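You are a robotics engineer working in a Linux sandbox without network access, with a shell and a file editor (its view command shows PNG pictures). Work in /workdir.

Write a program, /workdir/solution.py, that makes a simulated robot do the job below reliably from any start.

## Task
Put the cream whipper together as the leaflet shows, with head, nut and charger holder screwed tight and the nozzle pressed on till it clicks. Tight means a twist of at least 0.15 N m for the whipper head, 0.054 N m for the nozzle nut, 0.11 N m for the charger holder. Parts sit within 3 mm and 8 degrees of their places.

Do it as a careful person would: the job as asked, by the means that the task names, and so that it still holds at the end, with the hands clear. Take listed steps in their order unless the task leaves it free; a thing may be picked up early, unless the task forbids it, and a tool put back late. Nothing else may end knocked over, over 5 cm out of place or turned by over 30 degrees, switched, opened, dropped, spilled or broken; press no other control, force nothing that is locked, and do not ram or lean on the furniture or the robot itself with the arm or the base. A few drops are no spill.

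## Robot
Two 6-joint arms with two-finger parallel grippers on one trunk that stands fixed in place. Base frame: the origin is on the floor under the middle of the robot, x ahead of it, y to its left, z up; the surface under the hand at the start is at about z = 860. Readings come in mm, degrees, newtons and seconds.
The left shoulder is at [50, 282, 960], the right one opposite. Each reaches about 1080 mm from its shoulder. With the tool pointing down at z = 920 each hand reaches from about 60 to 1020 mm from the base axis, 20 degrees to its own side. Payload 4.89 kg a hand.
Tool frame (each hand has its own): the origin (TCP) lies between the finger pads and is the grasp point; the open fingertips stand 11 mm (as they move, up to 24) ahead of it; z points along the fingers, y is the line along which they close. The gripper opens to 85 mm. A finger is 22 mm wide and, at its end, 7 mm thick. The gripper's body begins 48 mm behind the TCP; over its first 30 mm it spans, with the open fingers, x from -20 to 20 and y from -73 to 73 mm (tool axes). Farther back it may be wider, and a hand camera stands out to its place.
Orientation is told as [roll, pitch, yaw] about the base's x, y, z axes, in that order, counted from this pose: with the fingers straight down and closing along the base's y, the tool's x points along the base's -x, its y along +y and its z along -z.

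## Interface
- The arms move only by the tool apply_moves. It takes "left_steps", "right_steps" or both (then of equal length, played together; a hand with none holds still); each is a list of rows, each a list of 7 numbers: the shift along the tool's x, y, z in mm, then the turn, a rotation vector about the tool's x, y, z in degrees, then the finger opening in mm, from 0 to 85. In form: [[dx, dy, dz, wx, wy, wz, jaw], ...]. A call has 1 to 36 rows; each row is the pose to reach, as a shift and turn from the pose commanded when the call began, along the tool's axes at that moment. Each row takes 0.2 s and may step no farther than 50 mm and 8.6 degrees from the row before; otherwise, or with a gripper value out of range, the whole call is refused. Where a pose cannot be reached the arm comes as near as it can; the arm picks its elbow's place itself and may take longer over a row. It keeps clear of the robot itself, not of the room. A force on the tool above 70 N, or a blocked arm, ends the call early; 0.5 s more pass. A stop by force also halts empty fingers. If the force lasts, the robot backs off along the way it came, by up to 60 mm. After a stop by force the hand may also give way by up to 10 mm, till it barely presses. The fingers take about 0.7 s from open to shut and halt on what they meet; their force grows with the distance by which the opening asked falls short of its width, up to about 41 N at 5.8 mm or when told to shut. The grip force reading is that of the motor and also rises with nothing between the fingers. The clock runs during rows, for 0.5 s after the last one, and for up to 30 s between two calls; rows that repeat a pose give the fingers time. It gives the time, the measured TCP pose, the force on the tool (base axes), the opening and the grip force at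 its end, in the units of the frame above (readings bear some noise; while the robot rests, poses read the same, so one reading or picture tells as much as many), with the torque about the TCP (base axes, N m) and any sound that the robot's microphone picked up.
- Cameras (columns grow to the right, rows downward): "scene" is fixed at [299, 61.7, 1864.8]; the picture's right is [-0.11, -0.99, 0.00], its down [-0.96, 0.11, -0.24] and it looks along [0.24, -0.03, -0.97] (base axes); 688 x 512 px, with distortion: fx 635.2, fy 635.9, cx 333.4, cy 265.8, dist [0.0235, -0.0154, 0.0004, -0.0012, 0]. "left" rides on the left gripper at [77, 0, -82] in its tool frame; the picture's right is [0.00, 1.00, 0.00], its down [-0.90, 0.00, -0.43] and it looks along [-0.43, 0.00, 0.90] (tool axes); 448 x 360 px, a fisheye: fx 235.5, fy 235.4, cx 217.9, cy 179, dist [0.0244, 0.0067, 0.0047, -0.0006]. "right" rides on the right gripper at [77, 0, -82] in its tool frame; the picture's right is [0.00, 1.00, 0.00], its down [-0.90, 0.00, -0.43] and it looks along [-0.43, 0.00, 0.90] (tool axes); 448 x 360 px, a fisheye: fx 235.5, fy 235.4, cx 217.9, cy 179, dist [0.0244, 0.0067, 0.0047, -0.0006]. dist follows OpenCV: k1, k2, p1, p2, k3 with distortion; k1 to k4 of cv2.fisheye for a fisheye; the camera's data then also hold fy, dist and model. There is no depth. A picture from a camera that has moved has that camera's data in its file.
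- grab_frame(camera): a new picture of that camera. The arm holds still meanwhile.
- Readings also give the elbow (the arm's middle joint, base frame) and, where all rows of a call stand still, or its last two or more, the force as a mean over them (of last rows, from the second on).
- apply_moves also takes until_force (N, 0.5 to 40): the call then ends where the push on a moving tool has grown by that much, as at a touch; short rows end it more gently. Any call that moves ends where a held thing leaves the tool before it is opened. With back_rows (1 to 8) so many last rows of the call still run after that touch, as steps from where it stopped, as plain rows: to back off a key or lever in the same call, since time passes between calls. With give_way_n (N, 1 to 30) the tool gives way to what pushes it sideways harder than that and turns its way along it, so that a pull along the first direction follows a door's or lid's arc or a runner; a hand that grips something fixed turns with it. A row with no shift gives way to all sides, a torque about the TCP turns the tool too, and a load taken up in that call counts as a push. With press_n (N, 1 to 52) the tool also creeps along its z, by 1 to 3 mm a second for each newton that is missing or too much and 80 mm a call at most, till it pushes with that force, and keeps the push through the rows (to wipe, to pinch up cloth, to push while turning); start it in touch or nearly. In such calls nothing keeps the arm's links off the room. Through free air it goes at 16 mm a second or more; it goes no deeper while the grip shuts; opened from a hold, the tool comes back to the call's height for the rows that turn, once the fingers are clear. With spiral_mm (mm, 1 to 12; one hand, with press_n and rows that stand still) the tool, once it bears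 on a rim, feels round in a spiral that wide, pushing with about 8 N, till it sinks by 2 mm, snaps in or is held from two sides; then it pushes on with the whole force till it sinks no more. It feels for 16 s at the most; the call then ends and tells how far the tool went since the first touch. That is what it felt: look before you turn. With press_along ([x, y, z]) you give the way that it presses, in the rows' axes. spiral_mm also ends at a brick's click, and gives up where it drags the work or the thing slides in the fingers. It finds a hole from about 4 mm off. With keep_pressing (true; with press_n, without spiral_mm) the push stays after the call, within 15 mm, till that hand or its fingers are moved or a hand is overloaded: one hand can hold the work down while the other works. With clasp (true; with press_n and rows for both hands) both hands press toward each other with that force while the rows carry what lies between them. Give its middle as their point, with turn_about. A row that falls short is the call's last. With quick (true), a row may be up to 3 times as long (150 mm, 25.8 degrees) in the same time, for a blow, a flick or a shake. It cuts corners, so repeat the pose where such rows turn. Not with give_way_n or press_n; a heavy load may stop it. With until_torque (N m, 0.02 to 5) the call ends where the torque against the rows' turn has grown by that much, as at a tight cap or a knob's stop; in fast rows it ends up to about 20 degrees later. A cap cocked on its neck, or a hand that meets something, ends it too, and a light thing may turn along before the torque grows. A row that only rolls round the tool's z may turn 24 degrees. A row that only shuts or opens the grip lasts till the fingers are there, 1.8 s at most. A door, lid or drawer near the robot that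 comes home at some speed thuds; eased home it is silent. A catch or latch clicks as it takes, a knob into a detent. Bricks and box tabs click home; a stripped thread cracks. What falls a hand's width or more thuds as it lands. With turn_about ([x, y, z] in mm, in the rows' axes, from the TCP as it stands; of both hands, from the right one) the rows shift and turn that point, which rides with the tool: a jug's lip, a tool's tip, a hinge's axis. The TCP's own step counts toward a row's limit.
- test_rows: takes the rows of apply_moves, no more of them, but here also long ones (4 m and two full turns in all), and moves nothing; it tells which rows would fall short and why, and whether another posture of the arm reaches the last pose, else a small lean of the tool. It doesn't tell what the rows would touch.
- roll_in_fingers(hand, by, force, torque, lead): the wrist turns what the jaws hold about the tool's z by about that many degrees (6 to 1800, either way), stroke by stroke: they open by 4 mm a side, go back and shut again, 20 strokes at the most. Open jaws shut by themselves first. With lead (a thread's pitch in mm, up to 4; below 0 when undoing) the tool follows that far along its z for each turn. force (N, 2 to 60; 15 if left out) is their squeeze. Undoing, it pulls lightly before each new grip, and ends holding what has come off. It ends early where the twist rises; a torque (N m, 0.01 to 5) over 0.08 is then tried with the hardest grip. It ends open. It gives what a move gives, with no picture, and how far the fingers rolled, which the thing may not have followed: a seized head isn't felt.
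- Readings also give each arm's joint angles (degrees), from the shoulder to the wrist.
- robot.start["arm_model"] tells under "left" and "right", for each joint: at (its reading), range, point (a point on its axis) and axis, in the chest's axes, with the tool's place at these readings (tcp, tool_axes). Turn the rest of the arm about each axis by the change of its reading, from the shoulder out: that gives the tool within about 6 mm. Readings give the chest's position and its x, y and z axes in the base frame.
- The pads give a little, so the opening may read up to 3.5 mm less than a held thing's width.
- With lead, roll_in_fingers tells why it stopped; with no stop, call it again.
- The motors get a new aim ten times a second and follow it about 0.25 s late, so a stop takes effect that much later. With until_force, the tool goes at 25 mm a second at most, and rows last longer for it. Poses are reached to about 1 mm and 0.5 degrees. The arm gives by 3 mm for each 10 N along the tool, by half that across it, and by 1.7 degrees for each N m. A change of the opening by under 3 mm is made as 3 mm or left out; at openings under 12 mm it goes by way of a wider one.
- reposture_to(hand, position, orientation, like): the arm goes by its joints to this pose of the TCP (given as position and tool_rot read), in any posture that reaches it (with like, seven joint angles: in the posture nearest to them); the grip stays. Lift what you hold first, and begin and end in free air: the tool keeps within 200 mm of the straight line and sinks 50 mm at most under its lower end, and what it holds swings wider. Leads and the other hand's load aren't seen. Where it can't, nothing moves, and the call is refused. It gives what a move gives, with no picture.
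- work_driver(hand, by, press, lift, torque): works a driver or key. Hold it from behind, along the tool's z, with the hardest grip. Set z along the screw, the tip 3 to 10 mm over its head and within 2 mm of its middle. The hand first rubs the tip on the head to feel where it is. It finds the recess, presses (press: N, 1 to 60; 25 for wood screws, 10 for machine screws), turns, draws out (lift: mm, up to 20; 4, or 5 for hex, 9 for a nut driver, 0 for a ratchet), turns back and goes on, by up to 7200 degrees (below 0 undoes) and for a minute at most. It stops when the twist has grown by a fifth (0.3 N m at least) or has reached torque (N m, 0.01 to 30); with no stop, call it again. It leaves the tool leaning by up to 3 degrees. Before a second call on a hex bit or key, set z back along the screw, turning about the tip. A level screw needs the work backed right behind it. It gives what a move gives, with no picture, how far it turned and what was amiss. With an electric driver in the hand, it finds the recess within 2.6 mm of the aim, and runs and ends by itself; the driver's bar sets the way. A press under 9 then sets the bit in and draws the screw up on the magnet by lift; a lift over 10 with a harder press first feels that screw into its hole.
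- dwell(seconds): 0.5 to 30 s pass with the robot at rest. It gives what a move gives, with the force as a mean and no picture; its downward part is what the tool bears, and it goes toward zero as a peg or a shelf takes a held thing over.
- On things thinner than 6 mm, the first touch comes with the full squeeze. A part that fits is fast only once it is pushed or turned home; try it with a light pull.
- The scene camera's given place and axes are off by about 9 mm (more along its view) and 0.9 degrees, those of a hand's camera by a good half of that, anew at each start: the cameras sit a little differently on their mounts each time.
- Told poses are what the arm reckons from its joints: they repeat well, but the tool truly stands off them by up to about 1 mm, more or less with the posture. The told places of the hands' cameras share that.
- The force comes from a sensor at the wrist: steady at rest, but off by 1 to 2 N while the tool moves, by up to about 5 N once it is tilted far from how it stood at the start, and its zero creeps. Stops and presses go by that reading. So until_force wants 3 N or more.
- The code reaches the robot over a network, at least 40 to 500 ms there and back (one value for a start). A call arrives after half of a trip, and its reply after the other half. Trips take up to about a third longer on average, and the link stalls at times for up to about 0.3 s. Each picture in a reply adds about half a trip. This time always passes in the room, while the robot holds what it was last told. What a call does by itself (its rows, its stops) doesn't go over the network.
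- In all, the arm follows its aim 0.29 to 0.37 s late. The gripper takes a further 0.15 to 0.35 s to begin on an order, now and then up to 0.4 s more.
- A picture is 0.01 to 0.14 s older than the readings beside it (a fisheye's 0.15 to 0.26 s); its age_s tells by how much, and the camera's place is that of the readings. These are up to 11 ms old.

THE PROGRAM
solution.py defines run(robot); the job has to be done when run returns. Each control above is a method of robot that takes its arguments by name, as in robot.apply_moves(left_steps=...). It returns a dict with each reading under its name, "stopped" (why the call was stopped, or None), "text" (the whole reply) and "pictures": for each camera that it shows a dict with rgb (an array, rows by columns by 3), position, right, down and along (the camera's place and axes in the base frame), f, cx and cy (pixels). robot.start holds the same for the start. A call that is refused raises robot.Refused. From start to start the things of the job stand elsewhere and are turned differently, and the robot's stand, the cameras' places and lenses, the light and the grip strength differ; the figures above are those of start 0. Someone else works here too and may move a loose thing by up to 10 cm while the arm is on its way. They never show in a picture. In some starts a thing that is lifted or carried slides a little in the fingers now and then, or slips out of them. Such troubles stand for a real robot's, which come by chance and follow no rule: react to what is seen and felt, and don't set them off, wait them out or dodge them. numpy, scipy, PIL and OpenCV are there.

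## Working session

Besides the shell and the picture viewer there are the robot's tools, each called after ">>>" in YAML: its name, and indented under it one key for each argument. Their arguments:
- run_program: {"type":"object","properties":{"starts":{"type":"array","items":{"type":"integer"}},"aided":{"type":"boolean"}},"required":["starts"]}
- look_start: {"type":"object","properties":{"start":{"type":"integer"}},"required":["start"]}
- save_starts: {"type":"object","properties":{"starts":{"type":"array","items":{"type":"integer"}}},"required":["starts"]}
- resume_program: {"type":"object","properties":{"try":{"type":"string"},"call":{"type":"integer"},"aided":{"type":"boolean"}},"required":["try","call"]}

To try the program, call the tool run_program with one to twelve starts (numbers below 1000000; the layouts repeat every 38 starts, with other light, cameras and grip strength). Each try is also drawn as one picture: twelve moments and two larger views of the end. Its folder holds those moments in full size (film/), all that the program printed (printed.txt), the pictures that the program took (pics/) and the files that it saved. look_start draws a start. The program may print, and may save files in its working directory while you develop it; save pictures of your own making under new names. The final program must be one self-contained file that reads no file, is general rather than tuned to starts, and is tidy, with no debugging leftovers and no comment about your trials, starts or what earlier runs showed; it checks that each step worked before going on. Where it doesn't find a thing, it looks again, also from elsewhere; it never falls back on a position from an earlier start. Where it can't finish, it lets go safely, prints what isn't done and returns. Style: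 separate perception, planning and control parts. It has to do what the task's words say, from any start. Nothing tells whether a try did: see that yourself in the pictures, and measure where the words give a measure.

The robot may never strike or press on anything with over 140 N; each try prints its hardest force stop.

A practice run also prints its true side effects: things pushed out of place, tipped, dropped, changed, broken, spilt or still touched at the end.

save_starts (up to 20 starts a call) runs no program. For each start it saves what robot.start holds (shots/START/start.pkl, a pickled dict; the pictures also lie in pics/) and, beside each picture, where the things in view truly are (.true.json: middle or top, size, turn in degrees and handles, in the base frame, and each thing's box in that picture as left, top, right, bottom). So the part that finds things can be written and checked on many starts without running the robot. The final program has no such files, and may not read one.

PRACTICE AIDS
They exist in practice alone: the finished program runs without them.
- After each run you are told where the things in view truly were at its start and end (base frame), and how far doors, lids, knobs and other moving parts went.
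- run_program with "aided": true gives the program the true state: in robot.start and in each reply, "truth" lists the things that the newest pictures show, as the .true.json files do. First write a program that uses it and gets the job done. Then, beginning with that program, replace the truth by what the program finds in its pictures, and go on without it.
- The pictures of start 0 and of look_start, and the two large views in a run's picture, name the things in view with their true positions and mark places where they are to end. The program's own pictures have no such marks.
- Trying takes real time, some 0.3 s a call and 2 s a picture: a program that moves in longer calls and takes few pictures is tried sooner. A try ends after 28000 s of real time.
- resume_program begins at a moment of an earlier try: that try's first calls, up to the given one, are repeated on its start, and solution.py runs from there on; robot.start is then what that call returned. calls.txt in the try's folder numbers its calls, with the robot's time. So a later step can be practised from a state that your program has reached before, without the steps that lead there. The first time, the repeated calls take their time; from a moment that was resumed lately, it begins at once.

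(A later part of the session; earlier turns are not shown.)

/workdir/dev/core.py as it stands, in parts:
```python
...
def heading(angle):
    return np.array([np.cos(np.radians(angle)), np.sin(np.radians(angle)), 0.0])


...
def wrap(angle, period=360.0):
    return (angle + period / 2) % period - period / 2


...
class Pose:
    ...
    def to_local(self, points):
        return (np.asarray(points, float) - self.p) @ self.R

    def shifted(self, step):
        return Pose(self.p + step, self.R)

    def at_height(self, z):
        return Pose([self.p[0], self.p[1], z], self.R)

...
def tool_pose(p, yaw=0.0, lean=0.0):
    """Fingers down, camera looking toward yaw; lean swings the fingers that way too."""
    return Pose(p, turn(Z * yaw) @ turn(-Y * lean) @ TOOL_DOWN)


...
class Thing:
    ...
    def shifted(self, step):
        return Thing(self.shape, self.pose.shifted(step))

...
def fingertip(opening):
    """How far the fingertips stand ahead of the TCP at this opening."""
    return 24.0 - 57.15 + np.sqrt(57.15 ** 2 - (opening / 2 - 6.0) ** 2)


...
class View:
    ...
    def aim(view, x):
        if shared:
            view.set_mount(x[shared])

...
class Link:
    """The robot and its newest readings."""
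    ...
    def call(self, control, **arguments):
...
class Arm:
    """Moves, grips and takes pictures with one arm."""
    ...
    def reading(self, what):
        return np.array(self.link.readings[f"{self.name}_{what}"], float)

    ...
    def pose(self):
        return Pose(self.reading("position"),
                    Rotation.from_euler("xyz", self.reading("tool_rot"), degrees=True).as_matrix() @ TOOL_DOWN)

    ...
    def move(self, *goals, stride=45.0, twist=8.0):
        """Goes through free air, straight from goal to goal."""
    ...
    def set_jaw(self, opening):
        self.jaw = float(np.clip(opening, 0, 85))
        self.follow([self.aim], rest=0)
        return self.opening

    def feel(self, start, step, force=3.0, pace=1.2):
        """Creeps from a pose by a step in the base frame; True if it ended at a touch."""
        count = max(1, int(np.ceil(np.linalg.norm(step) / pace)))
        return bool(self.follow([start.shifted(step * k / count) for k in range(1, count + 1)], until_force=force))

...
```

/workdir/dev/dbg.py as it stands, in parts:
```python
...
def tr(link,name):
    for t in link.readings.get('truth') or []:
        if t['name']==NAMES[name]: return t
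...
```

```bash
cd /workdir && cat dev/build.py dev/log.py dev/dbg.py dev/rv.py dev/ed.py dev/off.py; ls runs; ls start0/pics
```

```text
import sys,glob
src=''.join(open(f).read() for f in sorted(glob.glob('/workdir/src/*.py')))
open('/workdir/dev/core.py','w').write(src)
for f in sys.argv[1:]: src+='\n'+open('/workdir/dev/'+f).read()
open('/workdir/solution.py','w').write(src.rstrip('\n')+'\n')

import time as _time, traceback as _tb
_LOG=open('log.txt','w'); _S={'link':None,'T':{},'n':0,'views':[],'cell':None}
def _l(*a):
    c=_S['link'].readings['clock'] if _S['link'] else 0
    print(f"[{_S['n']} {c:.0f}]",*a,file=_LOG,flush=True)
def _th(t):
    if t is None: return 'None'
    s=f"{t.shape.name} {np.round(t.pose.p,1)} "+(f"yaw{t.pose.yaw:.0f} tilt{np.degrees(np.arccos(min(1,t.pose.axis[2]))):.1f}" if t.standing else f"az{bearing(t.pose.axis):.0f}")
    g=_S['T'].get(NAMES.get(t.shape.name))
    if g:
        c=t.middle+(t.pose.R[:,1]*8 if t.shape is HEAD else 0)
        s+=f" | true d{np.round(c[:2]-g['centre'][:2],1)} z{g['foot_top_z']} tilt{g['tilt']}"
    return s
_call=Link.call
def _c(self,control,**kw):
    _S['link']=self; _S['n']+=1
    r=_call(self,control,**kw)
    for t in r.get('truth') or []:
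        if t['name'] in NAMES.values():
            o=_S['T'].get(t['name'])
            if o and np.linalg.norm(np.subtract(o['centre'],t['centre']))>2.5 and not any(a.load is not None and NAMES[a.load.shape.name]==t['name'] for a in _S['cell'].arms): _l('   TRUTH',t['name'],o['centre'],'->',t['centre'],'tilt',t['tilt'])
            _S['T'][t['name']]=t
    extra=[x[:140] for x in r['text'].split('\n') if x.startswith('heard')]
    if control=='apply_moves':
        h='left' if 'left_steps' in kw else 'right'; o={k:v for k,v in kw.items() if not k.endswith('steps')}
        if o or r['stopped'] or extra or len(kw[h+'_steps'])==1: _l('  mv',h[0],len(kw[h+'_steps']),*[f'{k[:9]}={v}' for k,v in o.items()],r[h+'_position'],r[h+'_tool_rot'][2],'F',r[h+'_ft_force'],'Tz',r[h+'_ft_torque'][2],'w',r[h+'_grip_width'],(r['stopped'] or '')[:45],*extra)
    return r
Link.call=_c
_view=Arm.view
def _v(self):
    v=_view(self); v.n=_S['n']
    _S['views'].append(dict(n=v.n,arm=self.name,tool=(v.tool.p,v.tool.R),opening=self.opening,mount=self.mount,load=self.load and (self.load.shape.name,self.load.pose.p,self.load.pose.R),truth=dict(_S['T']),
        parts={k:(t.pose.p,t.pose.R) for k,t in _S['cell'].scene.parts.items()} if _S['cell'].scene else {},fitted=list(_S['cell'].scene.fitted) if _S['cell'].scene else [],board=_S['cell'].scene and (_S['cell'].scene.board.p,_S['cell'].scene.board.R)))
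    return v
Arm.view=_v
_depth=[0]
def _wrap(name,fmt):
    f=globals()[name]
    def g(*a,**k):
        _depth[0]+=1; t0=_time.process_time()
        try: r=f(*a,**k)
        finally: _depth[0]-=1
        if _depth[0]==0: _l(name,fmt(r,*a),f'({_time.process_time()-t0:.1f}s)')
        return r
    globals()[name]=g
_st=lambda r,vs,*a:f"{[v.n for v in vs] if len(vs)<4 else len(vs)} {r[0]:.2f} {_th(r[1])}"
for _n in('search','recognise','track','find_whipper','gauge'): _wrap(_n,_st)
def _hold(r,vs,load):
    d=load.pose.inverse()@r[1].pose; s=f"{[v.n for v in vs]} {r[0]:.2f} {load.shape.name} load{np.round(load.pose.p,1)} d{np.round(r[1].pose.p-load.pose.p,1)} tilt{np.round(turn_vector(r[1].pose.R@load.pose.R.T),1)}"
    return s+' || '+_th(load.carried_by(vs[-1].tool))
_wrap('check_hold',_hold)
_wrap('calibrate',lambda r,*a:f"{r[0]} {r[2]:.2f} {_th(r[1])}"); _wrap('adjust_mount',lambda r,*a:r); _wrap('find_board',lambda r,*a:r and (r.p,r.yaw))
_ps=lambda p:p and f"{np.round(p.p,1)} yaw{bearing(-p.R[:,0]):.0f} ax{np.round(p.axis,2)}"
_wrap('plan_handling',lambda r,*a:f"{a[2]} {r.arm.name} merit {r.merit:.1f} {_ps(r.grasp)} -> {_ps(r.release)}")
_wrap('plan_insertion',lambda r,*a:_ps(r))
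for _n in('plan_steadying','plan_regrip'): _wrap(_n,lambda r,*a:r and f'{r.arm.name} {r.merit:.1f} {_ps(r.grasp)}')
def _meth(cls,name):
    f=getattr(cls,name)
    def g(self,*a,**k):
        _l('>',name,*[x for x in a if isinstance(x,str)])
        try: return f(self,*a,**k)
        except Setback as e: _l('!! in',name,e); raise
    setattr(cls,name,g)
for _n in('fit','fetch','take','set_down','insert','secure','tighten','finish','mend','square_up','touch_top','free_hands'): _meth(Job,_n)
for _n in('survey','steady'): _meth(Cell,_n)
_ci=Cell.__init__
def _cinit(self,robot): _S['cell']=self; _ci(self,robot)
Cell.__init__=_cinit
_run=run
def run(robot):
    try: _run(robot)
    except Exception: _l(_tb.format_exc()); print(_tb.format_exc()[-600:])
    finally:
        pickle.dump(_S['views'],open('views.pkl','wb')); sc=_S['cell'].scene
        print('END',_S['n'],_S['link'].readings['clock'],sc and sc.fitted[-1]); _l('END',sc and sc.fitted)
import pickle
np.set_printoptions(precision=2,suppress=True,linewidth=200)
NAMES={'bottle':'whipper bottle','tube':'measuring tube','gasket':'head gasket','head':'whipper head','nut':'nozzle nut','nozzle':'piping nozzle','charger':'gas charger','holder':'charger holder'}
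def show(a,tag=''):
    l=a.link.readings; h=a.name
    print(f"{tag:10s} t{l['clock']}",l[h+'_position'],l[h+'_tool_rot'],'F',l[h+'_ft_force'],'T',l[h+'_ft_torque'],'w',l[h+'_grip_width'],l[h+'_grasp_force'],'|',(l['stopped'] or '')[:38],*[x[:150] for x in l['text'].split('\n') if not x.startswith(('left','right','chest','clock','stopped'))])
def tr(link,name):
    for t in link.readings.get('truth') or []:
        if t['name']==NAMES[name]: return t
def ptruth(link,*names):
    for n in names:
        t=tr(link,n); print('   truth',n,t and (t['centre'],t['yaw'],t['tilt'],t['foot_top_z']))
def overlay(view,things,others=(),S=400,half=None,c=None):
    uv=[view.outline(t,[o for o in list(things)+list(others) if o is not t])[1] for t in things]; uv=np.vstack(uv+[np.zeros((0,2))])
    if len(uv)==0: uv=np.array([[0,0],view.size])
    c=(uv.min(0)+uv.max(0))/2 if c is None else np.array(c); half=half or (uv.max(0)-uv.min(0)).max()/2*1.3+6
    sc=S/2/half; M=np.array([[sc,0,S/2-c[0]*sc],[0,sc,S/2-c[1]*sc]])
    im=cv2.warpAffine(np.ascontiguousarray(view.rgb[:,:,::-1]),M,(S,S),flags=cv2.INTER_CUBIC)
    for q in uv: cv2.circle(im,tuple(int(v*16) for v in (q-c)*sc+S/2),16,(0,255,0),-1,cv2.LINE_AA,4)
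    return im
def mont(ims,cols,out):
    ims=list(ims)+[ims[0]*0]*(-len(ims)%cols); cv2.imwrite(out,np.vstack([np.hstack(ims[i:i+cols]) for i in range(0,len(ims),cols)]))
exec(open('/workdir/dev/off.py').read())
def runviews(run):
    V=pickle.load(open(f'/workdir/runs/{run}/views.pkl','rb')); return {d['n']:d for d in V}
def getview(run,d):
    f=glob.glob(f"/workdir/runs/{run}/pics/*_{d['arm']}.png"); V=[x['n'] for x in runviews(run).values()]
    fs=sorted(x for x in glob.glob(f"/workdir/runs/{run}/pics/*.png") if not x.split('/')[-1].startswith('000'))
    p=fs[V.index(d['n'])]; assert d['arm'] in p
    pic=json.load(open(p[:-4]+'.json')); pic['rgb']=cv2.imread(p)[:,:,::-1].copy()
    v=View(pic,d['mount'],Pose(*d['tool']),d['opening']); v.n=d['n']; return v
def getscene(d):
    s=Scene(Pose(*d['board'])); s.parts={k:Thing(PARTS[k],Pose(*p)) for k,p in d['parts'].items()}; s.fitted=list(d['fitted']); return s
def getload(d): return d['load'] and Thing(PARTS[d['load'][0]],Pose(*d['load'][1:]))
class FakeRobot:
    def __init__(s,n): s.start=pickle.load(open(f'/workdir/shots/{n%38}/start.pkl','rb'))
def getarms(n=0):
    l=Link(FakeRobot(n)); return [Arm(l,'left'),Arm(l,'right')]
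def ps(p): return p and f"{np.round(p.p,1)} yaw{bearing(-p.R[:,0]):.0f} ax{np.round(p.axis,2)}"
def truescene(n,rng=None):
    T=starttruth(n); rng=rng or np.random.default_rng(n); s=Scene(find_board(startviews(n)))
    for k,N in NAMES.items():
        if N not in T: continue
        t=T[N]; p=np.array([*t['centre'][:2],872. if t['centre'][2]-PARTS[k].height/2>866 or k in('nut','nozzle','holder') else 860])
        if k in('nut','nozzle','holder'): s.parts[k]=lying(PARTS[k],p,rng.uniform(0,360))
        elif k=='head': s.parts[k]=Thing(HEAD,upright(p-8*heading(t['yaw']+90),t['yaw']))
        else: s.parts[k]=Thing(PARTS[k],upright(p+Z*18*(k=='gasket')))
    return s
def sub(p,old,new):
    p='/workdir/src/'+p if '/' not in p else p
    s=open(p).read(); assert s.count(old)==1,(p,old,s.count(old)); open(p,'w').write(s.replace(old,new))
def between(p,a,b,new):
    p='/workdir/src/'+p if '/' not in p else p
    s=open(p).read(); i=s.index(a); j=s.index(b,i) if b else len(s); open(p,'w').write(s[:i]+new+s[j:])
import sys,json,glob,pickle,time; sys.path.insert(0,'/workdir/dev')
exec(open('/workdir/dev/core.py').read()); exec(open('/workdir/dev/dbg.py').read())
CAM=Pose([77,0,-82],np.column_stack([[0,1,0],unit([-.903,0,-.43]),unit([-.43,0,.903])]))
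def load(path,mount=np.zeros(6),opening=85):
    d=json.load(open(path.replace('.png','')+'.json')); d['rgb']=cv2.imread(path.replace('.png','')+'.png')[:,:,::-1].copy()
    v=View(d,mount,None,opening); v.tool=v.told@CAM.inverse()
    return v
def dataset(n):
    f=glob.glob(f'/workdir/runs/*_start{n}/data.pkl'); return pickle.load(open(sorted(f)[-1],'rb'))
def asview(d,mount=np.zeros(6)):
    return View(d['pic'],mount,Pose(*d['tool']) if d['tool'] else None,d['opening'])
def startviews(n):
    s=pickle.load(open(f'/workdir/shots/{n}/start.pkl','rb'))
    return [View(s['pictures'][h],np.zeros(6),tool_pose(s[h+'_position']),85) for h in('left','right')]
def starttruth(n):
    T={}
    for f in glob.glob(f'/workdir/shots/{n}/pics/*.true.json'):
        d=json.load(open(f)); d=d if isinstance(d,list) else d.get('things') or list(d.values())[0]
        for t in d: T[t['name']]=t
    return T
SETS=[38,39,40,41,43,44,45,46,47]
SHAPES={s.name:s for s in (BOTTLE,TUBE,GASKET,HEAD,NUT,NOZZLE,CHARGER,HOLDER)}
002_start1
003_start0
004_start0
005_start0
006_start0
007_start0
008_start0
009_start0
009_start1
010_start0
011_start0
012_start0
013_start0
014_start0
015_start0
016_start0
017_start0
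018_start0
019_start0
020_start0
021_start0
022_start0
023_start0
024_start0
025_start0
026_start38
026_start39
026_start40
026_start41
026_start42
026_start43
026_start44
026_start45
026_start46
026_start47
027_start38
027_start39
027_start40
027_start41
028_start38
028_start39
028_start40
028_start41
029_start39
029_start41
029_start42
029_start43
030_start39
030_start41
030_start42
030_start43
000_left.json
000_left.png
000_right.json
000_right.png
000_scene.json
000_scene.png
```

View /workdir/start0/pics/000_scene.png

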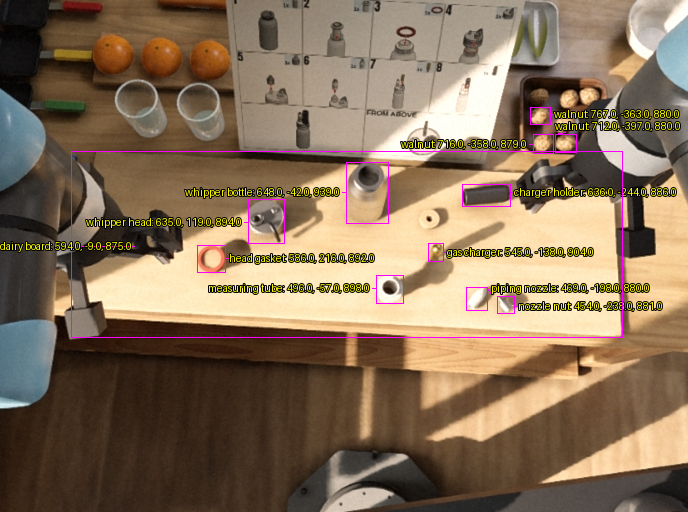

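```bash
cd /workdir && ls runs/029_start41 runs/029_start43 runs/030_start39 runs/028_start38; ls runs/029_start41/pics | head -3; ls runs/029_start41/pics | wc -l;  ls runs/028_start38/pics | wc -l; grep -n -B12 -A6 "left the tool" runs/029_start41/log.txt | cut -c1-220 | head -60
```

```text
runs/028_start38:
calls.txt
film
film.png
log.txt
pics
printed.txt
solution.py
views.pkl

runs/029_start41:
calls.txt
film
film.png
log.txt
pics
printed.txt
solution.py
views.pkl

runs/029_start43:
calls.txt
film
film.png
log.txt
pics
printed.txt
solution.py
views.pkl

runs/030_start39:
calls.txt
film
film.png
log.txt
pics
printed.txt
solution.py
000_left.json
000_left.png
000_right.json
56
164
45-[57 124] plan_handling gasket left merit 2.3 [495.  203.2 914.7] yaw-10 ax[ 0.  0. -1.] -> None (1.2s)
46-[58 126]   mv l 1 [534.5, 12.2, 1051.8] 29.9 F [-0.7, 0.0, -0.2] Tz 0.01 w 60.0 
47-[62 134] recognise [60, 62] 0.28 gasket [499.4 193.9 872. ] yaw0 tilt0.0 | true d[7.4 6.9] z[890.0, 894.0] tilt0 (0.0s)
48-[62 134] recognise [60, 62] 0.89 gasket [491.4 186.3 890. ] yaw0 tilt0.0 | true d[-0.6 -0.7] z[890.0, 894.0] tilt0 (0.0s)
49-[62 134] plan_handling gasket left merit 2.3 [494.3 202.8 914.7] yaw-10 ax[ 0.  0. -1.] -> None (0.6s)
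50-[63 136]   mv l 1 [492.0, 186.5, 929.4] -59.9 F [0.1, 0.0, -0.4] Tz 0.0 w 20.0 
51-[65 138] track [65] 0.80 gasket [491.4 186.4 890. ] yaw0 tilt0.0 | true d[-0.6 -0.6] z[890.0, 894.0] tilt0 (0.0s)
52-[65 138] > take gasket
53-[66 140]   mv l 6 until_for=6 [494.3, 202.3, 915.2] -10.1 F [0.3, -0.7, 0.1] Tz -0.01 w 20.0 
54-[67 142]   mv l 1 [494.3, 202.3, 915.2] -10.1 F [0.0, -0.4, 0.0] Tz -0.01 w 10.4 
55-[68 143] > insert gasket
56-[69 146]   mv l 13 [551.0, 68.1, 1064.1] 52.6 F [0.3, -0.1, 0.0] Tz -0.01 w 0.0 stopped in row 12 (left hand): the held thing
57:[69 146] !! in insert the left arm was held up: stopped in row 12 (left hand): the held thing left the tool; the commanded pose is now the measured one
58-[69 146] > free_hands
59-[70 148] > set_down
60-[71 151] !! in set_down the gasket has slipped out
61-[71 151] !! in free_hands the gasket has slipped out
62-[71 151] !! in fit the gasket has slipped out
63-[72 154] END ['bottle', 'tube']
```

```bash
cd /workdir && cat dev/e2.py; cat runs/030_start41/printed.txt | cut -c1-200 | head -30; grep -n -B8 -A3 "left the tool" runs/029_start43/log.txt runs/029_start42/log.txt runs/029_start39/log.txt | cut -c1-230 | head -70
```

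```text
def run(robot):
    link=Link(robot); arm=Arm(link,'left'); out=open('log.txt','w')
    def T():
        link.call('grab_frame',camera='left'); return tr(link,'gasket')
    post=np.array(T()['centre'])
    for k in range(12):
        arm.set_jaw(56); arm.move(tool_pose([*post[:2],990])); t=T()
        if t is None or t['centre'][2]<850: break
        c=np.array(t['centre']); foot=t['foot_top_z'][0]; jaw=(38,32)[k%2]
        g=tool_pose([*c[:2],max(foot-10,872.8)+fingertip(jaw)])
        arm.move(g.shifted(Z*35)); arm.feel(g.shifted(Z*35),-Z*35,6,5); arm.set_jaw(jaw); w,f=arm.opening,arm.reading('grasp_force')
        rel=c-arm.pose.p; msg=''
        try:
            top=tool_pose([*post[:2],1000])
            arm.move(g.shifted(Z*20),stride=8); arm.move(g.at_height(1000),tool_pose([post[0]+20,post[1]+110,1000],100),top)
        except Setback as e: msg=str(e)[25:90]
        t=T(); d=t and np.array(t['centre'])-arm.pose.p-rel
        print(k,jaw,w,f,'foot',foot,'d',d,'tilt',t and t['tilt'],msg,file=out,flush=True)
        if not msg and t and abs(d[2])<25:
            z=892.5-(rel+d)[2]; arm.move(top.at_height(z+20)); arm.feel(top.at_height(z+20),-Z*20,4,3); arm.set_jaw(56)
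runs/029_start43/log.txt-49-[64 167] plan_handling gasket left merit 1.3 [390.4 137.3 914.7] yaw-20 ax[ 0.  0. -1.] -> None (0.5s)
runs/029_start43/log.txt-50-[65 170]   mv l 1 [385.3, 122.5, 929.5] 30.0 F [-0.2, -0.2, 0.2] Tz -0.01 w 20.5 
runs/029_start43/log.txt-51-[67 173] track [67] 0.80 gasket [384.6 121.6 890. ] yaw0 tilt0.0 | true d[-0.4 -0.4] z[890.0, 894.0] tilt0 (0.0s)
runs/029_start43/log.txt-52-[67 173] > take gasket
runs/029_start43/log.txt-53-[68 176]   mv l 6 until_for=6 [390.6, 137.4, 914.6] -19.8 F [-0.1, 0.1, 0.7] Tz 0.0 w 20.5 
runs/029_start43/log.txt-54-[69 178]   mv l 1 [390.6, 137.4, 914.6] -19.8 F [-0.1, -0.3, 0.5] Tz -0.01 w 9.7 
runs/029_start43/log.txt-55-[70 180] > insert gasket
runs/029_start43/log.txt-56-[73 188]   mv l 20 [449.4, -77.1, 1064.6] -58.6 F [0.2, 0.2, 0.4] Tz 0.01 w 0.0 stopped in row 12 (left hand): the held thing heard: thud
runs/029_start43/log.txt:57:[73 188] !! in insert the left arm was held up: stopped in row 12 (left hand): the held thing left the tool; the commanded pose is now the measured one
runs/029_start43/log.txt-58-[73 188] > free_hands
runs/029_start43/log.txt-59-[74 190]   mv l 5 [449.3, -77.4, 1083.5] -58.6 F [-0.2, -0.5, -0.1] Tz 0.0 w 0.0  heard: thud, thud
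runs/029_start43/log.txt-60-[74 190] > set_down
--
runs/029_start42/log.txt-221-[240 594]    TRUTH nozzle nut [570.0, 220.0, 1040.0] -> [581.0, 214.0, 1043.0] tilt 5
runs/029_start42/log.txt-222-[240 594]   mv l 1 [580.5, 209.7, 1076.2] 60.4 F [-1.0, 0.6, 4.9] Tz 0.01 w 8.8 
runs/029_start42/log.txt-223-[241 595]    TRUTH whipper bottle [585.0, 204.0, 942.0] -> [579.0, 209.0, 941.0] tilt 2
runs/029_start42/log.txt-224-[241 595]    TRUTH measuring tube [588.0, 203.0, 993.0] -> [580.0, 209.0, 992.0] tilt 2
runs/029_start42/log.txt-225-[241 595]    TRUTH head gasket [590.0, 202.0, 1013.0] -> [582.0, 209.0, 1012.0] tilt 2
runs/029_start42/log.txt-226-[241 595]    TRUTH whipper head [597.0, 207.0, 1021.0] -> [589.0, 214.0, 1020.0] tilt 2
runs/029_start42/log.txt-227-[241 595]    TRUTH nozzle nut [581.0, 214.0, 1043.0] -> [572.0, 222.0, 1041.0] tilt 2
runs/029_start42/log.txt-228-[241 595]   mv l 10 [578.0, 212.2, 1093.0] 45.3 F [-0.4, -0.5, -0.2] Tz 0.0 w 0.0 stopped in row 4 (left hand): the held thing 
runs/029_start42/log.txt:229:[241 595] !! in touch_top the left arm was held up: stopped in row 4 (left hand): the held thing left the tool; the commanded pose is now the measured one
runs/029_start42/log.txt:230:[241 595] !! in finish the left arm was held up: stopped in row 4 (left hand): the held thing left the tool; the commanded pose is now the measured one
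runs/029_start42/log.txt-231-[241 595] > free_hands
runs/029_start42/log.txt-232-[242 597]    TRUTH whipper bottle [579.0, 209.0, 941.0] -> [577.0, 210.0, 939.0] tilt 0
runs/029_start42/log.txt-233-[242 597]    TRUTH measuring tube [580.0, 209.0, 992.0] -> [576.0, 210.0, 991.0] tilt 0
--
runs/029_start39/log.txt-225-[289 679] plan_handling nut right merit 12.0 [ 396.2 -189.1  899.5] yaw178 ax[-0.5   0.01 -0.87] -> [ 374.5 -157.8  895. ] yaw-0 ax[-0.87 -0.   -0.5 ] (0.5s)
runs/029_start39/log.txt-226-[290 682]   mv r 1 [385.4, -189.1, 925.6] 150.1 F [0.3, 0.4, -0.4] Tz -0.01 w 29.2 
runs/029_start39/log.txt-227-[292 685] track [292] 0.39 nut [ 373.9 -188.9  881.2] az-3 | true d[ 1.1 -0.4] z[868.0, 893.0] tilt90 (0.0s)
runs/029_start39/log.txt-228-[292 685] > take nut
runs/029_start39/log.txt-229-[293 688]   mv r 8 until_for=6 [396.2, -188.8, 899.4] 178.4 F [0.0, 0.0, 0.8] Tz 0.05 w 29.2 
runs/029_start39/log.txt-230-[294 690]   mv r 1 [396.2, -188.8, 899.4] 178.4 F [0.0, -0.1, 0.8] Tz 0.01 w 17.6 
runs/029_start39/log.txt-231-[295 692] > set_down
runs/029_start39/log.txt-232-[296 695]   mv r 26 [385.9, -174.0, 931.6] 92.2 F [-0.5, -1.0, 0.6] Tz -0.05 w 0.0 stopped in row 13 (right hand): the held thin
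runs/029_start39/log.txt:233:[296 695] !! in set_down the right arm was held up: stopped in row 13 (right hand): the held thing left the tool; the commanded pose is now the measured one
runs/029_start39/log.txt:234:[296 695] !! in fetch the right arm was held up: stopped in row 13 (right hand): the held thing left the tool; the commanded pose is now the measured one
runs/029_start39/log.txt-235-[296 695] > free_hands
runs/029_start39/log.txt-236-[297 697] > set_down
runs/029_start39/log.txt-237-[298 700] !! in set_down the nut has slipped out
```

```bash
cd /workdir && cat > dev/e3.py <<'EOF'
def run(robot):
    link=Link(robot); arm=Arm(link,'left'); out=open('log.txt','w')
    def T():
        link.call('grab_frame',camera='left'); return tr(link,'gasket')
    post=np.array(T()['centre'])
    for k in range(9):
        arm.set_jaw(56); arm.move(tool_pose([*post[:2],990])); t=T()
        if t is None or t['centre'][2]<850: break
        c=np.array(t['centre']); foot=t['foot_top_z'][0]; jaw=40; second=(40,34,28)[k%3]
        g=tool_pose([*c[:2],max(foot-7,872.8)+fingertip(jaw)])
        arm.move(g.shifted(Z*35)); arm.feel(g.shifted(Z*35),-Z*35,6,5); arm.set_jaw(jaw); w,f=arm.opening,arm.reading('grasp_force'); F=arm.reading('ft_force')
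        rel=c-arm.pose.p; msg=''; w2=f2=d1=None
        try:
            top=tool_pose([*post[:2],1000])
            arm.move(g.shifted(Z*11),stride=4)
            if second<40: arm.set_jaw(second)
            w2,f2=arm.opening,arm.reading('grasp_force'); t=T(); d1=t and np.array(t['centre'])-arm.pose.p-rel
            arm.move(g.at_height(1000),tool_pose([post[0]+20,post[1]+110,1000],100),top)
        except Setback as e: msg=str(e)[25:90]
        t=T(); d=t and np.array(t['centre'])-arm.pose.p-rel
        print(k,jaw,w,f,F,'then',w2,f2,'foot',foot,'d1',d1,'d',d,'tilt',t and t['tilt'],t and t.get('size'),msg,file=out,flush=True)
        if not msg and t and abs(d[2])<25:
            z=892.5-(rel+d)[2]; arm.move(top.at_height(z+12)); arm.set_jaw(40);  s=arm.feel(top.at_height(z+12),-Z*12,4,3); t=T(); print('   back',s,arm.opening,t and t['centre'],file=out,flush=True); arm.set_jaw(56)
EOF
python3 dev/build.py dbg.py e3.py
```

```text
(no output)
```

>>> run_program:
  starts: [39,41,43,44]
  aided: true

```text
start 39: the program ran to its end; ended at 180 s after 97 calls; force stops 0; side effects: none; picture: runs/031_start39/film.png
truly, at the start (base frame, mm): whipper bottle middle [510.0, -42.0, 939.0], turned 153.0 degrees; measuring tube middle [409.0, -238.0, 898.0], turned -52.0 degrees; head gasket middle [406.0, 120.0, 892.0], turned -92.0 degrees; gas charger middle [360.0, -294.0, 904.0], turned 168.0 degrees; whipper head middle [525.0, -163.0, 894.0], turned -88.0 degrees; nozzle nut middle [409.0, -316.0, 881.0], turned -16.0 degrees; piping nozzle middle [321.0, -26.0, 880.0], turned 61.0 degrees; charger holder middle [545.0, -315.0, 886.0], turned 40.0 degrees; dairy board middle [448.0, -102.0, 875.0], turned -92.0 degrees
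truly, at the end (base frame, mm): whipper bottle middle [510.0, -42.0, 939.0], turned 153.0 degrees; measuring tube middle [409.0, -238.0, 898.0], turned -52.0 degrees; head gasket middle [406.0, 119.0, 892.0], turned -95.0 degrees; gas charger middle [360.0, -294.0, 904.0], turned 168.0 degrees; whipper head middle [525.0, -163.0, 894.0], turned -88.0 degrees; nozzle nut middle [410.0, -313.0, 881.0], turned 74.0 degrees; piping nozzle middle [323.0, -27.0, 880.0], turned -25.0 degrees; charger holder middle [548.0, -314.0, 886.0], turned 25.0 degrees; dairy board middle [448.0, -102.0, 875.0], turned -92.0 degrees; juice glass middle [648.0, 161.0, 903.0], turned 88.0 degrees; juice glass middle [651.0, 261.0, 903.0], turned 88.0 degrees; leaflet middle [689.0, -111.0, 993.0], turned -92.0 degrees; orange half middle [763.0, 162.0, 892.0], turned 88.0 degrees; orange half middle [766.0, 247.0, 892.0], turned 88.0 degrees; breakfast board middle [765.0, 235.0, 867.0], turned 88.0 degrees; raclette cheese slice middle [392.0, 501.0, 868.0]

start 41: the program ran to its end; ended at 152 s after 97 calls; force stops 1, the hardest at 70 N; side effects: none; picture: runs/031_start41/film.png
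truly, at the start (base frame, mm): whipper bottle middle [535.0, 13.0, 939.0], turned -157.0 degrees; measuring tube middle [414.0, 48.0, 898.0], turned -131.0 degrees; head gasket middle [492.0, 187.0, 892.0], turned -100.0 degrees; gas charger middle [535.0, -227.0, 904.0], turned -178.0 degrees; whipper head middle [594.0, 225.0, 894.0], turned 10.0 degrees; nozzle nut middle [404.0, -117.0, 881.0], turned -143.0 degrees; piping nozzle middle [471.0, -177.0, 880.0], turned 63.0 degrees; charger holder middle [554.0, -320.0, 886.0], turned 177.0 degrees; juice glass middle [737.0, 192.0, 903.0], turned 80.0 degrees; juice glass middle [755.0, 291.0, 903.0], turned 80.0 degrees; dairy board middle [501.0, -39.0, 875.0], turned -100.0 degrees
truly, at the end (base frame, mm): whipper bottle middle [535.0, 13.0, 939.0], turned -157.0 degrees; measuring tube middle [414.0, 48.0, 898.0], turned -131.0 degrees; head gasket middle [503.0, 241.0, 874.0], turned -55.0 degrees; gas charger middle [535.0, -227.0, 904.0], turned -178.0 degrees; whipper head middle [594.0, 225.0, 894.0], turned 10.0 degrees; nozzle nut middle [407.0, -120.0, 881.0], turned -53.0 degrees; piping nozzle middle [472.0, -178.0, 880.0], turned -25.0 degrees; charger holder middle [552.0, -315.0, 886.0], turned 105.0 degrees; dairy board middle [501.0, -39.0, 875.0], turned -100.0 degrees; juice glass middle [737.0, 192.0, 903.0], turned 80.0 degrees; juice glass middle [755.0, 291.0, 903.0], turned 80.0 degrees; leaflet middle [739.0, -82.0, 993.0], turned -100.0 degrees; orange half middle [851.0, 177.0, 892.0], turned 80.0 degrees; orange half middle [866.0, 260.0, 892.0], turned 80.0 degrees; breakfast board middle [864.0, 248.0, 867.0], turned 80.0 degrees; raclette cheese slice middle [533.0,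 565.0, 868.0]

start 43: the program ran to its end; ended at 194 s after 97 calls; force stops 0; side effects: none; picture: runs/031_start43/film.png
truly, at the start (base frame, mm): whipper bottle middle [447.0, -64.0, 939.0], turned -29.0 degrees; measuring tube middle [309.0, -28.0, 898.0], turned 9.0 degrees; head gasket middle [385.0, 122.0, 892.0], turned -93.0 degrees; gas charger middle [385.0, -259.0, 904.0], turned -42.0 degrees; whipper head middle [468.0, 93.0, 894.0], turned -75.0 degrees; nozzle nut middle [303.0, -77.0, 881.0], turned -179.0 degrees; piping nozzle middle [471.0, -366.0, 880.0], turned 33.0 degrees; charger holder middle [501.0, -169.0, 886.0], turned 60.0 degrees; walnut middle [591.0, -415.0, 879.0], turned 140.0 degrees; dairy board middle [424.0, -101.0, 875.0], turned -93.0 degrees; walnut middle [592.0, -454.0, 880.0], turned 94.0 degrees; juice glass middle [627.0, 160.0, 903.0], turned 87.0 degrees; walnut middle [642.0, -412.0, 880.0], turned 119.0 degrees; leaflet middle [665.0, -113.0, 993.0], turned -93.0 degrees; walnut middle [593.0, -493.0, 880.0], turned 109.0 degrees
truly, at the end (base frame, mm): whipper bottle middle [447.0, -64.0, 939.0], turned -29.0 degrees; measuring tube middle [309.0, -28.0, 898.0], turned 9.0 degrees; head gasket middle [382.0, 123.0, 892.0], turned -95.0 degrees; gas charger middle [385.0, -259.0, 904.0], turned -42.0 degrees; whipper head middle [468.0, 93.0, 894.0], turned -75.0 degrees; nozzle nut middle [303.0, -81.0, 881.0], turned -88.0 degrees; piping nozzle middle [473.0, -368.0, 880.0], turned -56.0 degrees; charger holder middle [505.0, -165.0, 886.0], turned 42.0 degrees; dairy board middle [424.0, -101.0, 875.0], turned -93.0 degrees; juice glass middle [627.0, 160.0, 903.0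], turned 87.0 degrees; juice glass middle [632.0, 260.0, 903.0], turned 87.0 degrees; leaflet middle [665.0, -113.0, 993.0], turned -93.0 degrees; orange half middle [746.0, 244.0, 892.0], turned 87.0 degrees; breakfast board middle [746.0, 232.0, 867.0], turned 87.0 degrees; raclette cheese slice middle [376.0, 503.0, 868.0]; cheese plate middle [414.0, 501.0, 864.0], turned 87.0 degrees

start 44: the program ran to its end; ended at 186 s after 98 calls; force stops 1, the hardest at 70 N; side effects: none; picture: runs/031_start44/film.png
truly, at the start (base frame, mm): whipper bottle middle [528.0, 40.0, 939.0], turned -59.0 degrees; measuring tube middle [465.0, 127.0, 898.0], turned 95.0 degrees; head gasket middle [531.0, 328.0, 892.0], turned -89.0 degrees; gas charger middle [664.0, 43.0, 904.0], turned 38.0 degrees; whipper head middle [661.0, 364.0, 894.0], turned -138.0 degrees; nozzle nut middle [481.0, -124.0, 881.0], turned -2.0 degrees; piping nozzle middle [610.0, 2.0, 880.0], turned 37.0 degrees; charger holder middle [681.0, -129.0, 886.0], turned -171.0 degrees; raclette cheese slice middle [494.0, 707.0, 868.0]; juice glass middle [767.0, 484.0, 903.0], turned 91.0 degrees; juice glass middle [770.0, 384.0, 903.0], turned 91.0 degrees; cheese plate middle [532.0, 708.0, 864.0], turned 91.0 degrees; raclette cheese slice middle [570.0, 709.0, 868.0]; dairy board middle [586.0, 109.0, 875.0], turned -89.0 degrees
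truly, at the end (base frame, mm): whipper bottle middle [528.0, 40.0, 939.0], turned -59.0 degrees; measuring tube middle [465.0, 127.0, 898.0], turned 95.0 degrees; head gasket middle [528.0, 327.0, 892.0], turned -87.0 degrees; gas charger middle [664.0, 43.0, 904.0], turned 38.0 degrees; whipper head middle [661.0, 364.0, 894.0], turned -138.0 degrees; nozzle nut middle [480.0, -127.0, 881.0], turned -92.0 degrees; piping nozzle middle [611.0, 0.0, 880.0], turned -54.0 degrees; charger holder middle [681.0, -132.0, 886.0], turned -93.0 degrees; dairy board middle [586.0, 109.0, 875.0], turned -89.0 degrees; juice glass middle [770.0, 384.0, 903.0], turned 91.0 degrees; juice glass middle [767.0, 484.0, 903.0], turned 91.0 degrees; leaflet middle [828.0, 115.0, 993.0], turned -89.0 degrees; orange half middle [884.0, 391.0, 892.0], turned 91.0 degrees; orange half middle [882.0, 476.0, 892.0], turned 91.0 degrees; breakfast board middle [883.0, 464.0, 867.0], turned 91.0 degrees; raclette cheese slice middle [494.0, 707.0, 868.0]
```

```bash
cd /workdir; for s in 39 41 43 44; do echo == $s; cut -c1-200 runs/031_start$s/log.txt; done
```

```text
== 39
0 40 40.8 0.4 [ 0.2 -0.5  0.3] then 40.4 0.3 foot 890.0 d1 [  0.    0.  -11.2] d [  0.1  -0.4 -94.8] tilt 0 [44.0, 44.0, 4.0] 
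1 40 40.4 0.2 [0.  0.  0.8] then 32.4 0.3 foot 890.0 d1 [  0.2   0.2 -12.1] d [  0.    0.2 -94.5] tilt 0 [44.0, 44.0, 4.0] 
2 40 40.4 0.0 [-0.1  0.2  0. ] then 28.0 0.0 foot 890.0 d1 [  0.   -0.6 -12.7] d [ -0.5  -1.  -95. ] tilt 0 [44.0, 44.0, 4.0] 
3 40 40.4 0.4 [0.4 0.1 0.3] then 40.0 0.0 foot 890.0 d1 [  0.    0.2 -10.5] d [ -0.1  -1.1 -94.8] tilt 0 [44.0, 44.0, 4.0] 
4 40 40.0 0.4 [0.6 0.4 0.5] then 34.0 0.2 foot 890.0 d1 [ -0.1   1.  -11.9] d [ -0.2   0.  -94.8] tilt 0 [44.0, 44.0, 4.0] 
5 40 40.4 0.3 [-0.2  0.2  0.3] then 28.0 0.1 foot 890.0 d1 [  0.4   0.  -12.5] d [  0.3   0.3 -94.4] tilt 0 [44.0, 44.0, 4.0] 
6 40 40.4 0.4 [0.  0.3 0.4] then 40.4 0.5 foot 890.0 d1 [  0.    0.2 -11. ] d [ -0.2  -0.5 -94.7] tilt 0 [44.0, 44.0, 4.0] 
7 40 40.8 0.5 [0.4 0.  0.4] then 33.2 0.4 foot 890.0 d1 [  0.4  -0.1 -11.9] d [ -0.4  -0.1 -94.7] tilt 0 [44.0, 44.0, 4.0] 
8 40 40.8 0.6 [ 0.5 -0.1  0.9] then 28.0 0.0 foot 890.0 d1 [  0.   -0.8 -12.8] d [  0.2  -0.8 -95. ] tilt 0 [44.0, 44.0, 4.0] 
== 41
0 40 40.8 0.2 [-0.2  0.1  0.4] then 40.4 0.1 foot 890.0 d1 [-0.2  0.2 -9.9] d [  0.2  -0.1 -94.1] tilt 0 [44.0, 44.0, 4.0] 
1 40 40.4 0.7 [0.2 0.2 0.4] then 34.4 0.0 foot 890.0 d1 [  0.8  -0.2 -12.4] d [ -0.7   0.2 -95.8] tilt 0 [44.0, 44.0, 4.0] 
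2 40 40.4 1.0 [-0.2 -0.4  1.1] then 27.2 0.0 foot 890.0 d1 [  0.2   0.1 -11.9] d [ -1.5   0.  -94.9] tilt 0 [44.0, 44.0, 4.0] 
3 40 40.8 0.6 [ 0.  -0.2  0.4] then 41.2 0.5 foot 890.0 d1 [ 0.3 -0.2 -0.6] d [  10.7   54.  -112.6] tilt 0 [44.0, 44.0, 4.0] 
4 40 40.0 0.0 [ 0.1 -0.2  0.6] then 34.0 0.1 foot 872.0 d1 [ 0.1  0.3 -2.9] d [ 11.   54.2 -97.1] tilt 0 [44.0, 44.0, 4.0] 
5 40 40.0 0.1 [ 0.  -0.3  0.1] then 28.0 0.1 foot 872.0 d1 [-1.  -0.4 -2.2] d [ 11.3  54.2 -96.4] tilt 0 [44.0, 44.0, 4.0] 
6 40 40.0 0.1 [0.4 0.  0.2] then 40.0 0.0 foot 872.0 d1 [ 0.2  0.  -2.3] d [ 11.   54.6 -95.9] tilt 0 [44.0, 44.0, 4.0] 
7 40 40.0 0.0 [ 0.1 -0.4  0.1] then 34.0 0.0 foot 872.0 d1 [ 0.2  0.3 -2.3] d [ 11.   53.5 -96.3] tilt 0 [44.0, 44.0, 4.0] 
8 40 40.0 0.1 [ 0.3  0.3 -0.3] then 28.0 0.0 foot 872.0 d1 [ 0.6 -0.6 -1.7] d [ 11.9  54.3 -95.8] tilt 0 [44.0, 44.0, 4.0] 
== 43
0 40 40.7 1.2 [ 0.  -0.3 -0.1] then 40.7 1.0 foot 890.0 d1 [  0.4  -0.3 -11.1] d [  0.    0.  -94.8] tilt 0 [44.0, 44.0, 4.0] 
1 40 40.3 0.2 [-0.5  0.1  0.7] then 33.5 0.2 foot 890.0 d1 [ -0.6   1.1 -11.4] d [ -0.7   1.1 -94.1] tilt 0 [44.0, 44.0, 4.0] 
2 40 40.7 0.5 [ 0.  -0.3  0.1] then 27.7 0.1 foot 890.0 d1 [  0.6   0.  -12.2] d [ -1.    1.6 -95. ] tilt 0 [44.0, 44.0, 4.0] 
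3 40 40.7 0.1 [ 0.3 -0.3  0.3] then 41.0 1.1 foot 890.0 d1 [ -0.6  -0.4 -10. ] d [ -2.5   0.3 -94.8] tilt 0 [44.0, 44.0, 4.0] 
4 40 40.7 0.8 [0.1 0.  0.1] then 33.5 0.3 foot 890.0 d1 [  0.3  -1.  -11.5] d [ -2.3   1.1 -94.9] tilt 0 [44.0, 44.0, 4.0] 
5 40 40.0 0.7 [-0.2 -0.1  0.3] then 27.7 0.0 foot 890.0 d1 [  0.2   0.  -11.7] d [ -2.1   0.6 -94.4] tilt 0 [44.0, 44.0, 4.0] 
6 40 40.0 0.6 [-0.1 -0.3  0.5] then 40.0 1.6 foot 890.0 d1 [  0.4  -0.1 -10.5] d [ -1.7   1.  -94.7] tilt 0 [44.0, 44.0, 4.0] 
7 40 40.0 1.8 [ 0.  -1.3  0.8] then 33.5 0.0 foot 890.0 d1 [  0.3   0.  -11.5] d [ -2.5   0.9 -94.7] tilt 0 [44.0, 44.0, 4.0] 
8 40 40.0 0.7 [ 0.  -0.8  0.8] then 27.7 0.1 foot 890.0 d1 [  0.5   0.  -11.7] d [ -2.7   0.9 -94.1] tilt 0 [44.0, 44.0, 4.0] 
== 44
0 40 40.4 0.4 [ 0.7  0.3 -0.2] then 40.4 0.1 foot 890.0 d1 [  0.3   0.1 -11.1] d [  0.2   0.2 -94.6] tilt 0 [44.0, 44.0, 4.0] 
1 40 40.8 0.6 [ 0.6  0.3 -0.4] then 32.5 0.0 foot 890.0 d1 [ -0.8   0.2 -12.3] d [ -0.9   0.3 -95. ] tilt 0 [44.0, 44.0, 4.0] 
2 40 40.8 0.5 [ 0.9 -0.1  0.2] then 27.2 0.0 foot 890.0 d1 [  0.1   0.  -12.4] d [ -1.    0.1 -95. ] tilt 0 [44.0, 44.0, 4.0] 
3 40 40.8 0.6 [0.3 0.3 0.3] then 40.8 0.9 foot 890.0 d1 [ 0.3  0.2 -7.7] d [ -1.   -0.1 -94.8] tilt 0 [44.0, 44.0, 4.0] 
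4 40 40.8 0.3 [0.6 0.2 0.3] then 32.5 0.0 foot 890.0 d1 [  0.3   0.3 -11.7] d [ -1.2   0.3 -94.5] tilt 0 [44.0, 44.0, 4.0] 
5 40 40.4 0.2 [0.6 0.2 0.2] then 28.1 0.0 foot 890.0 d1 [ -0.6   0.5 -12.4] d [ -2.5   0.3 -94.9] tilt 0 [44.0, 44.0, 4.0] 
6 40 40.4 0.3 [0.4 0.3 0.9] then 40.0 0.7 foot 890.0 d1 [  0.5  -0.8 -10.5] d [ -1.9  -2.  -94.8] tilt 0 [44.0, 44.0, 4.0] 
7 40 40.0 0.3 [ 0.5  0.2 -0.3] then 32.8 0.6 foot 890.0 d1 [  0.4   0.1 -11.5] d [ -1.9  -1.1 -94.7] tilt 0 [44.0, 44.0, 4.0] 
8 40 40.4 0.5 [0.5 0.7 0.7] then 28.1 0.1 foot 890.0 d1 [ -0.7   0.2 -11.8] d [ -3.1  -0.7 -94. ] tilt 0 [44.0, 44.0, 4.0] 
```

```bash
cd /workdir && cat > dev/e3.py <<'EOF'
def run(robot):
    link=Link(robot); out=open('log.txt','w'); t0=tr(link,'head')
    if t0 is None: return
    arm=Arm(link,'left' if t0['centre'][1]>0 else 'right'); o=Arm(link,'right' if arm.name=='left' else 'left'); o.move(tool_pose([330,450*o.side,1200]))
    def T():
        link.call('grab_frame',camera=arm.name); return tr(link,'head')
    arm.move(tool_pose([*t0['centre'][:2],1100]))
    for k in range(9):
        t=T()
        if t is None or t['tilt']>10: print('gone',t,file=out); break
        c=np.array(t['centre'])-8*heading(t['yaw']+90); yaw=wrap(t['yaw']+90,180)
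        g=tool_pose([*c[:2],t['foot_top_z'][0]+3+fingertip(58)],yaw)
        arm.set_jaw(72); arm.move(g.at_height(arm.aim.p[2]),g.shifted(Z*55))
        if arm.feel(g.shifted(Z*55),-Z*55,6,5): print('blocked',file=out); break
        arm.set_jaw(0); rel=arm.pose.to_local(t['centre']); s=f'{k} t{link.readings["clock"]:.0f} w{arm.opening} f{arm.reading("grasp_force")}'
        try:
            for goal in (g.shifted(Z*20),g.at_height(1070),tool_pose([g.p[0]-30,g.p[1]-arm.side*150,1070],yaw*0.3),g.at_height(1070),None,g.shifted(Z*22)):
                if goal is None: link.call('dwell',seconds=10)
                else: arm.move(goal)
                t=T(); d=t and arm.pose.to_local(t['centre'])-rel
                s+=' | '+('?' if t is None else '.' if np.abs(d).max()<1.3 and t['tilt']<2 else f"{np.round(d,1)} t{t['tilt']}")
                if t: rel=rel+d*(np.abs(d).max()>=1.3)
            arm.feel(g.shifted(Z*22),-Z*24,4,3)
        except Setback as e: s+=str(e)[25:90]
        print(s,file=out,flush=True)
        arm.set_jaw(72); arm.move(arm.aim.at_height(1070))
EOF
python3 dev/build.py dbg.py e3.py
```

```text
(no output)
```

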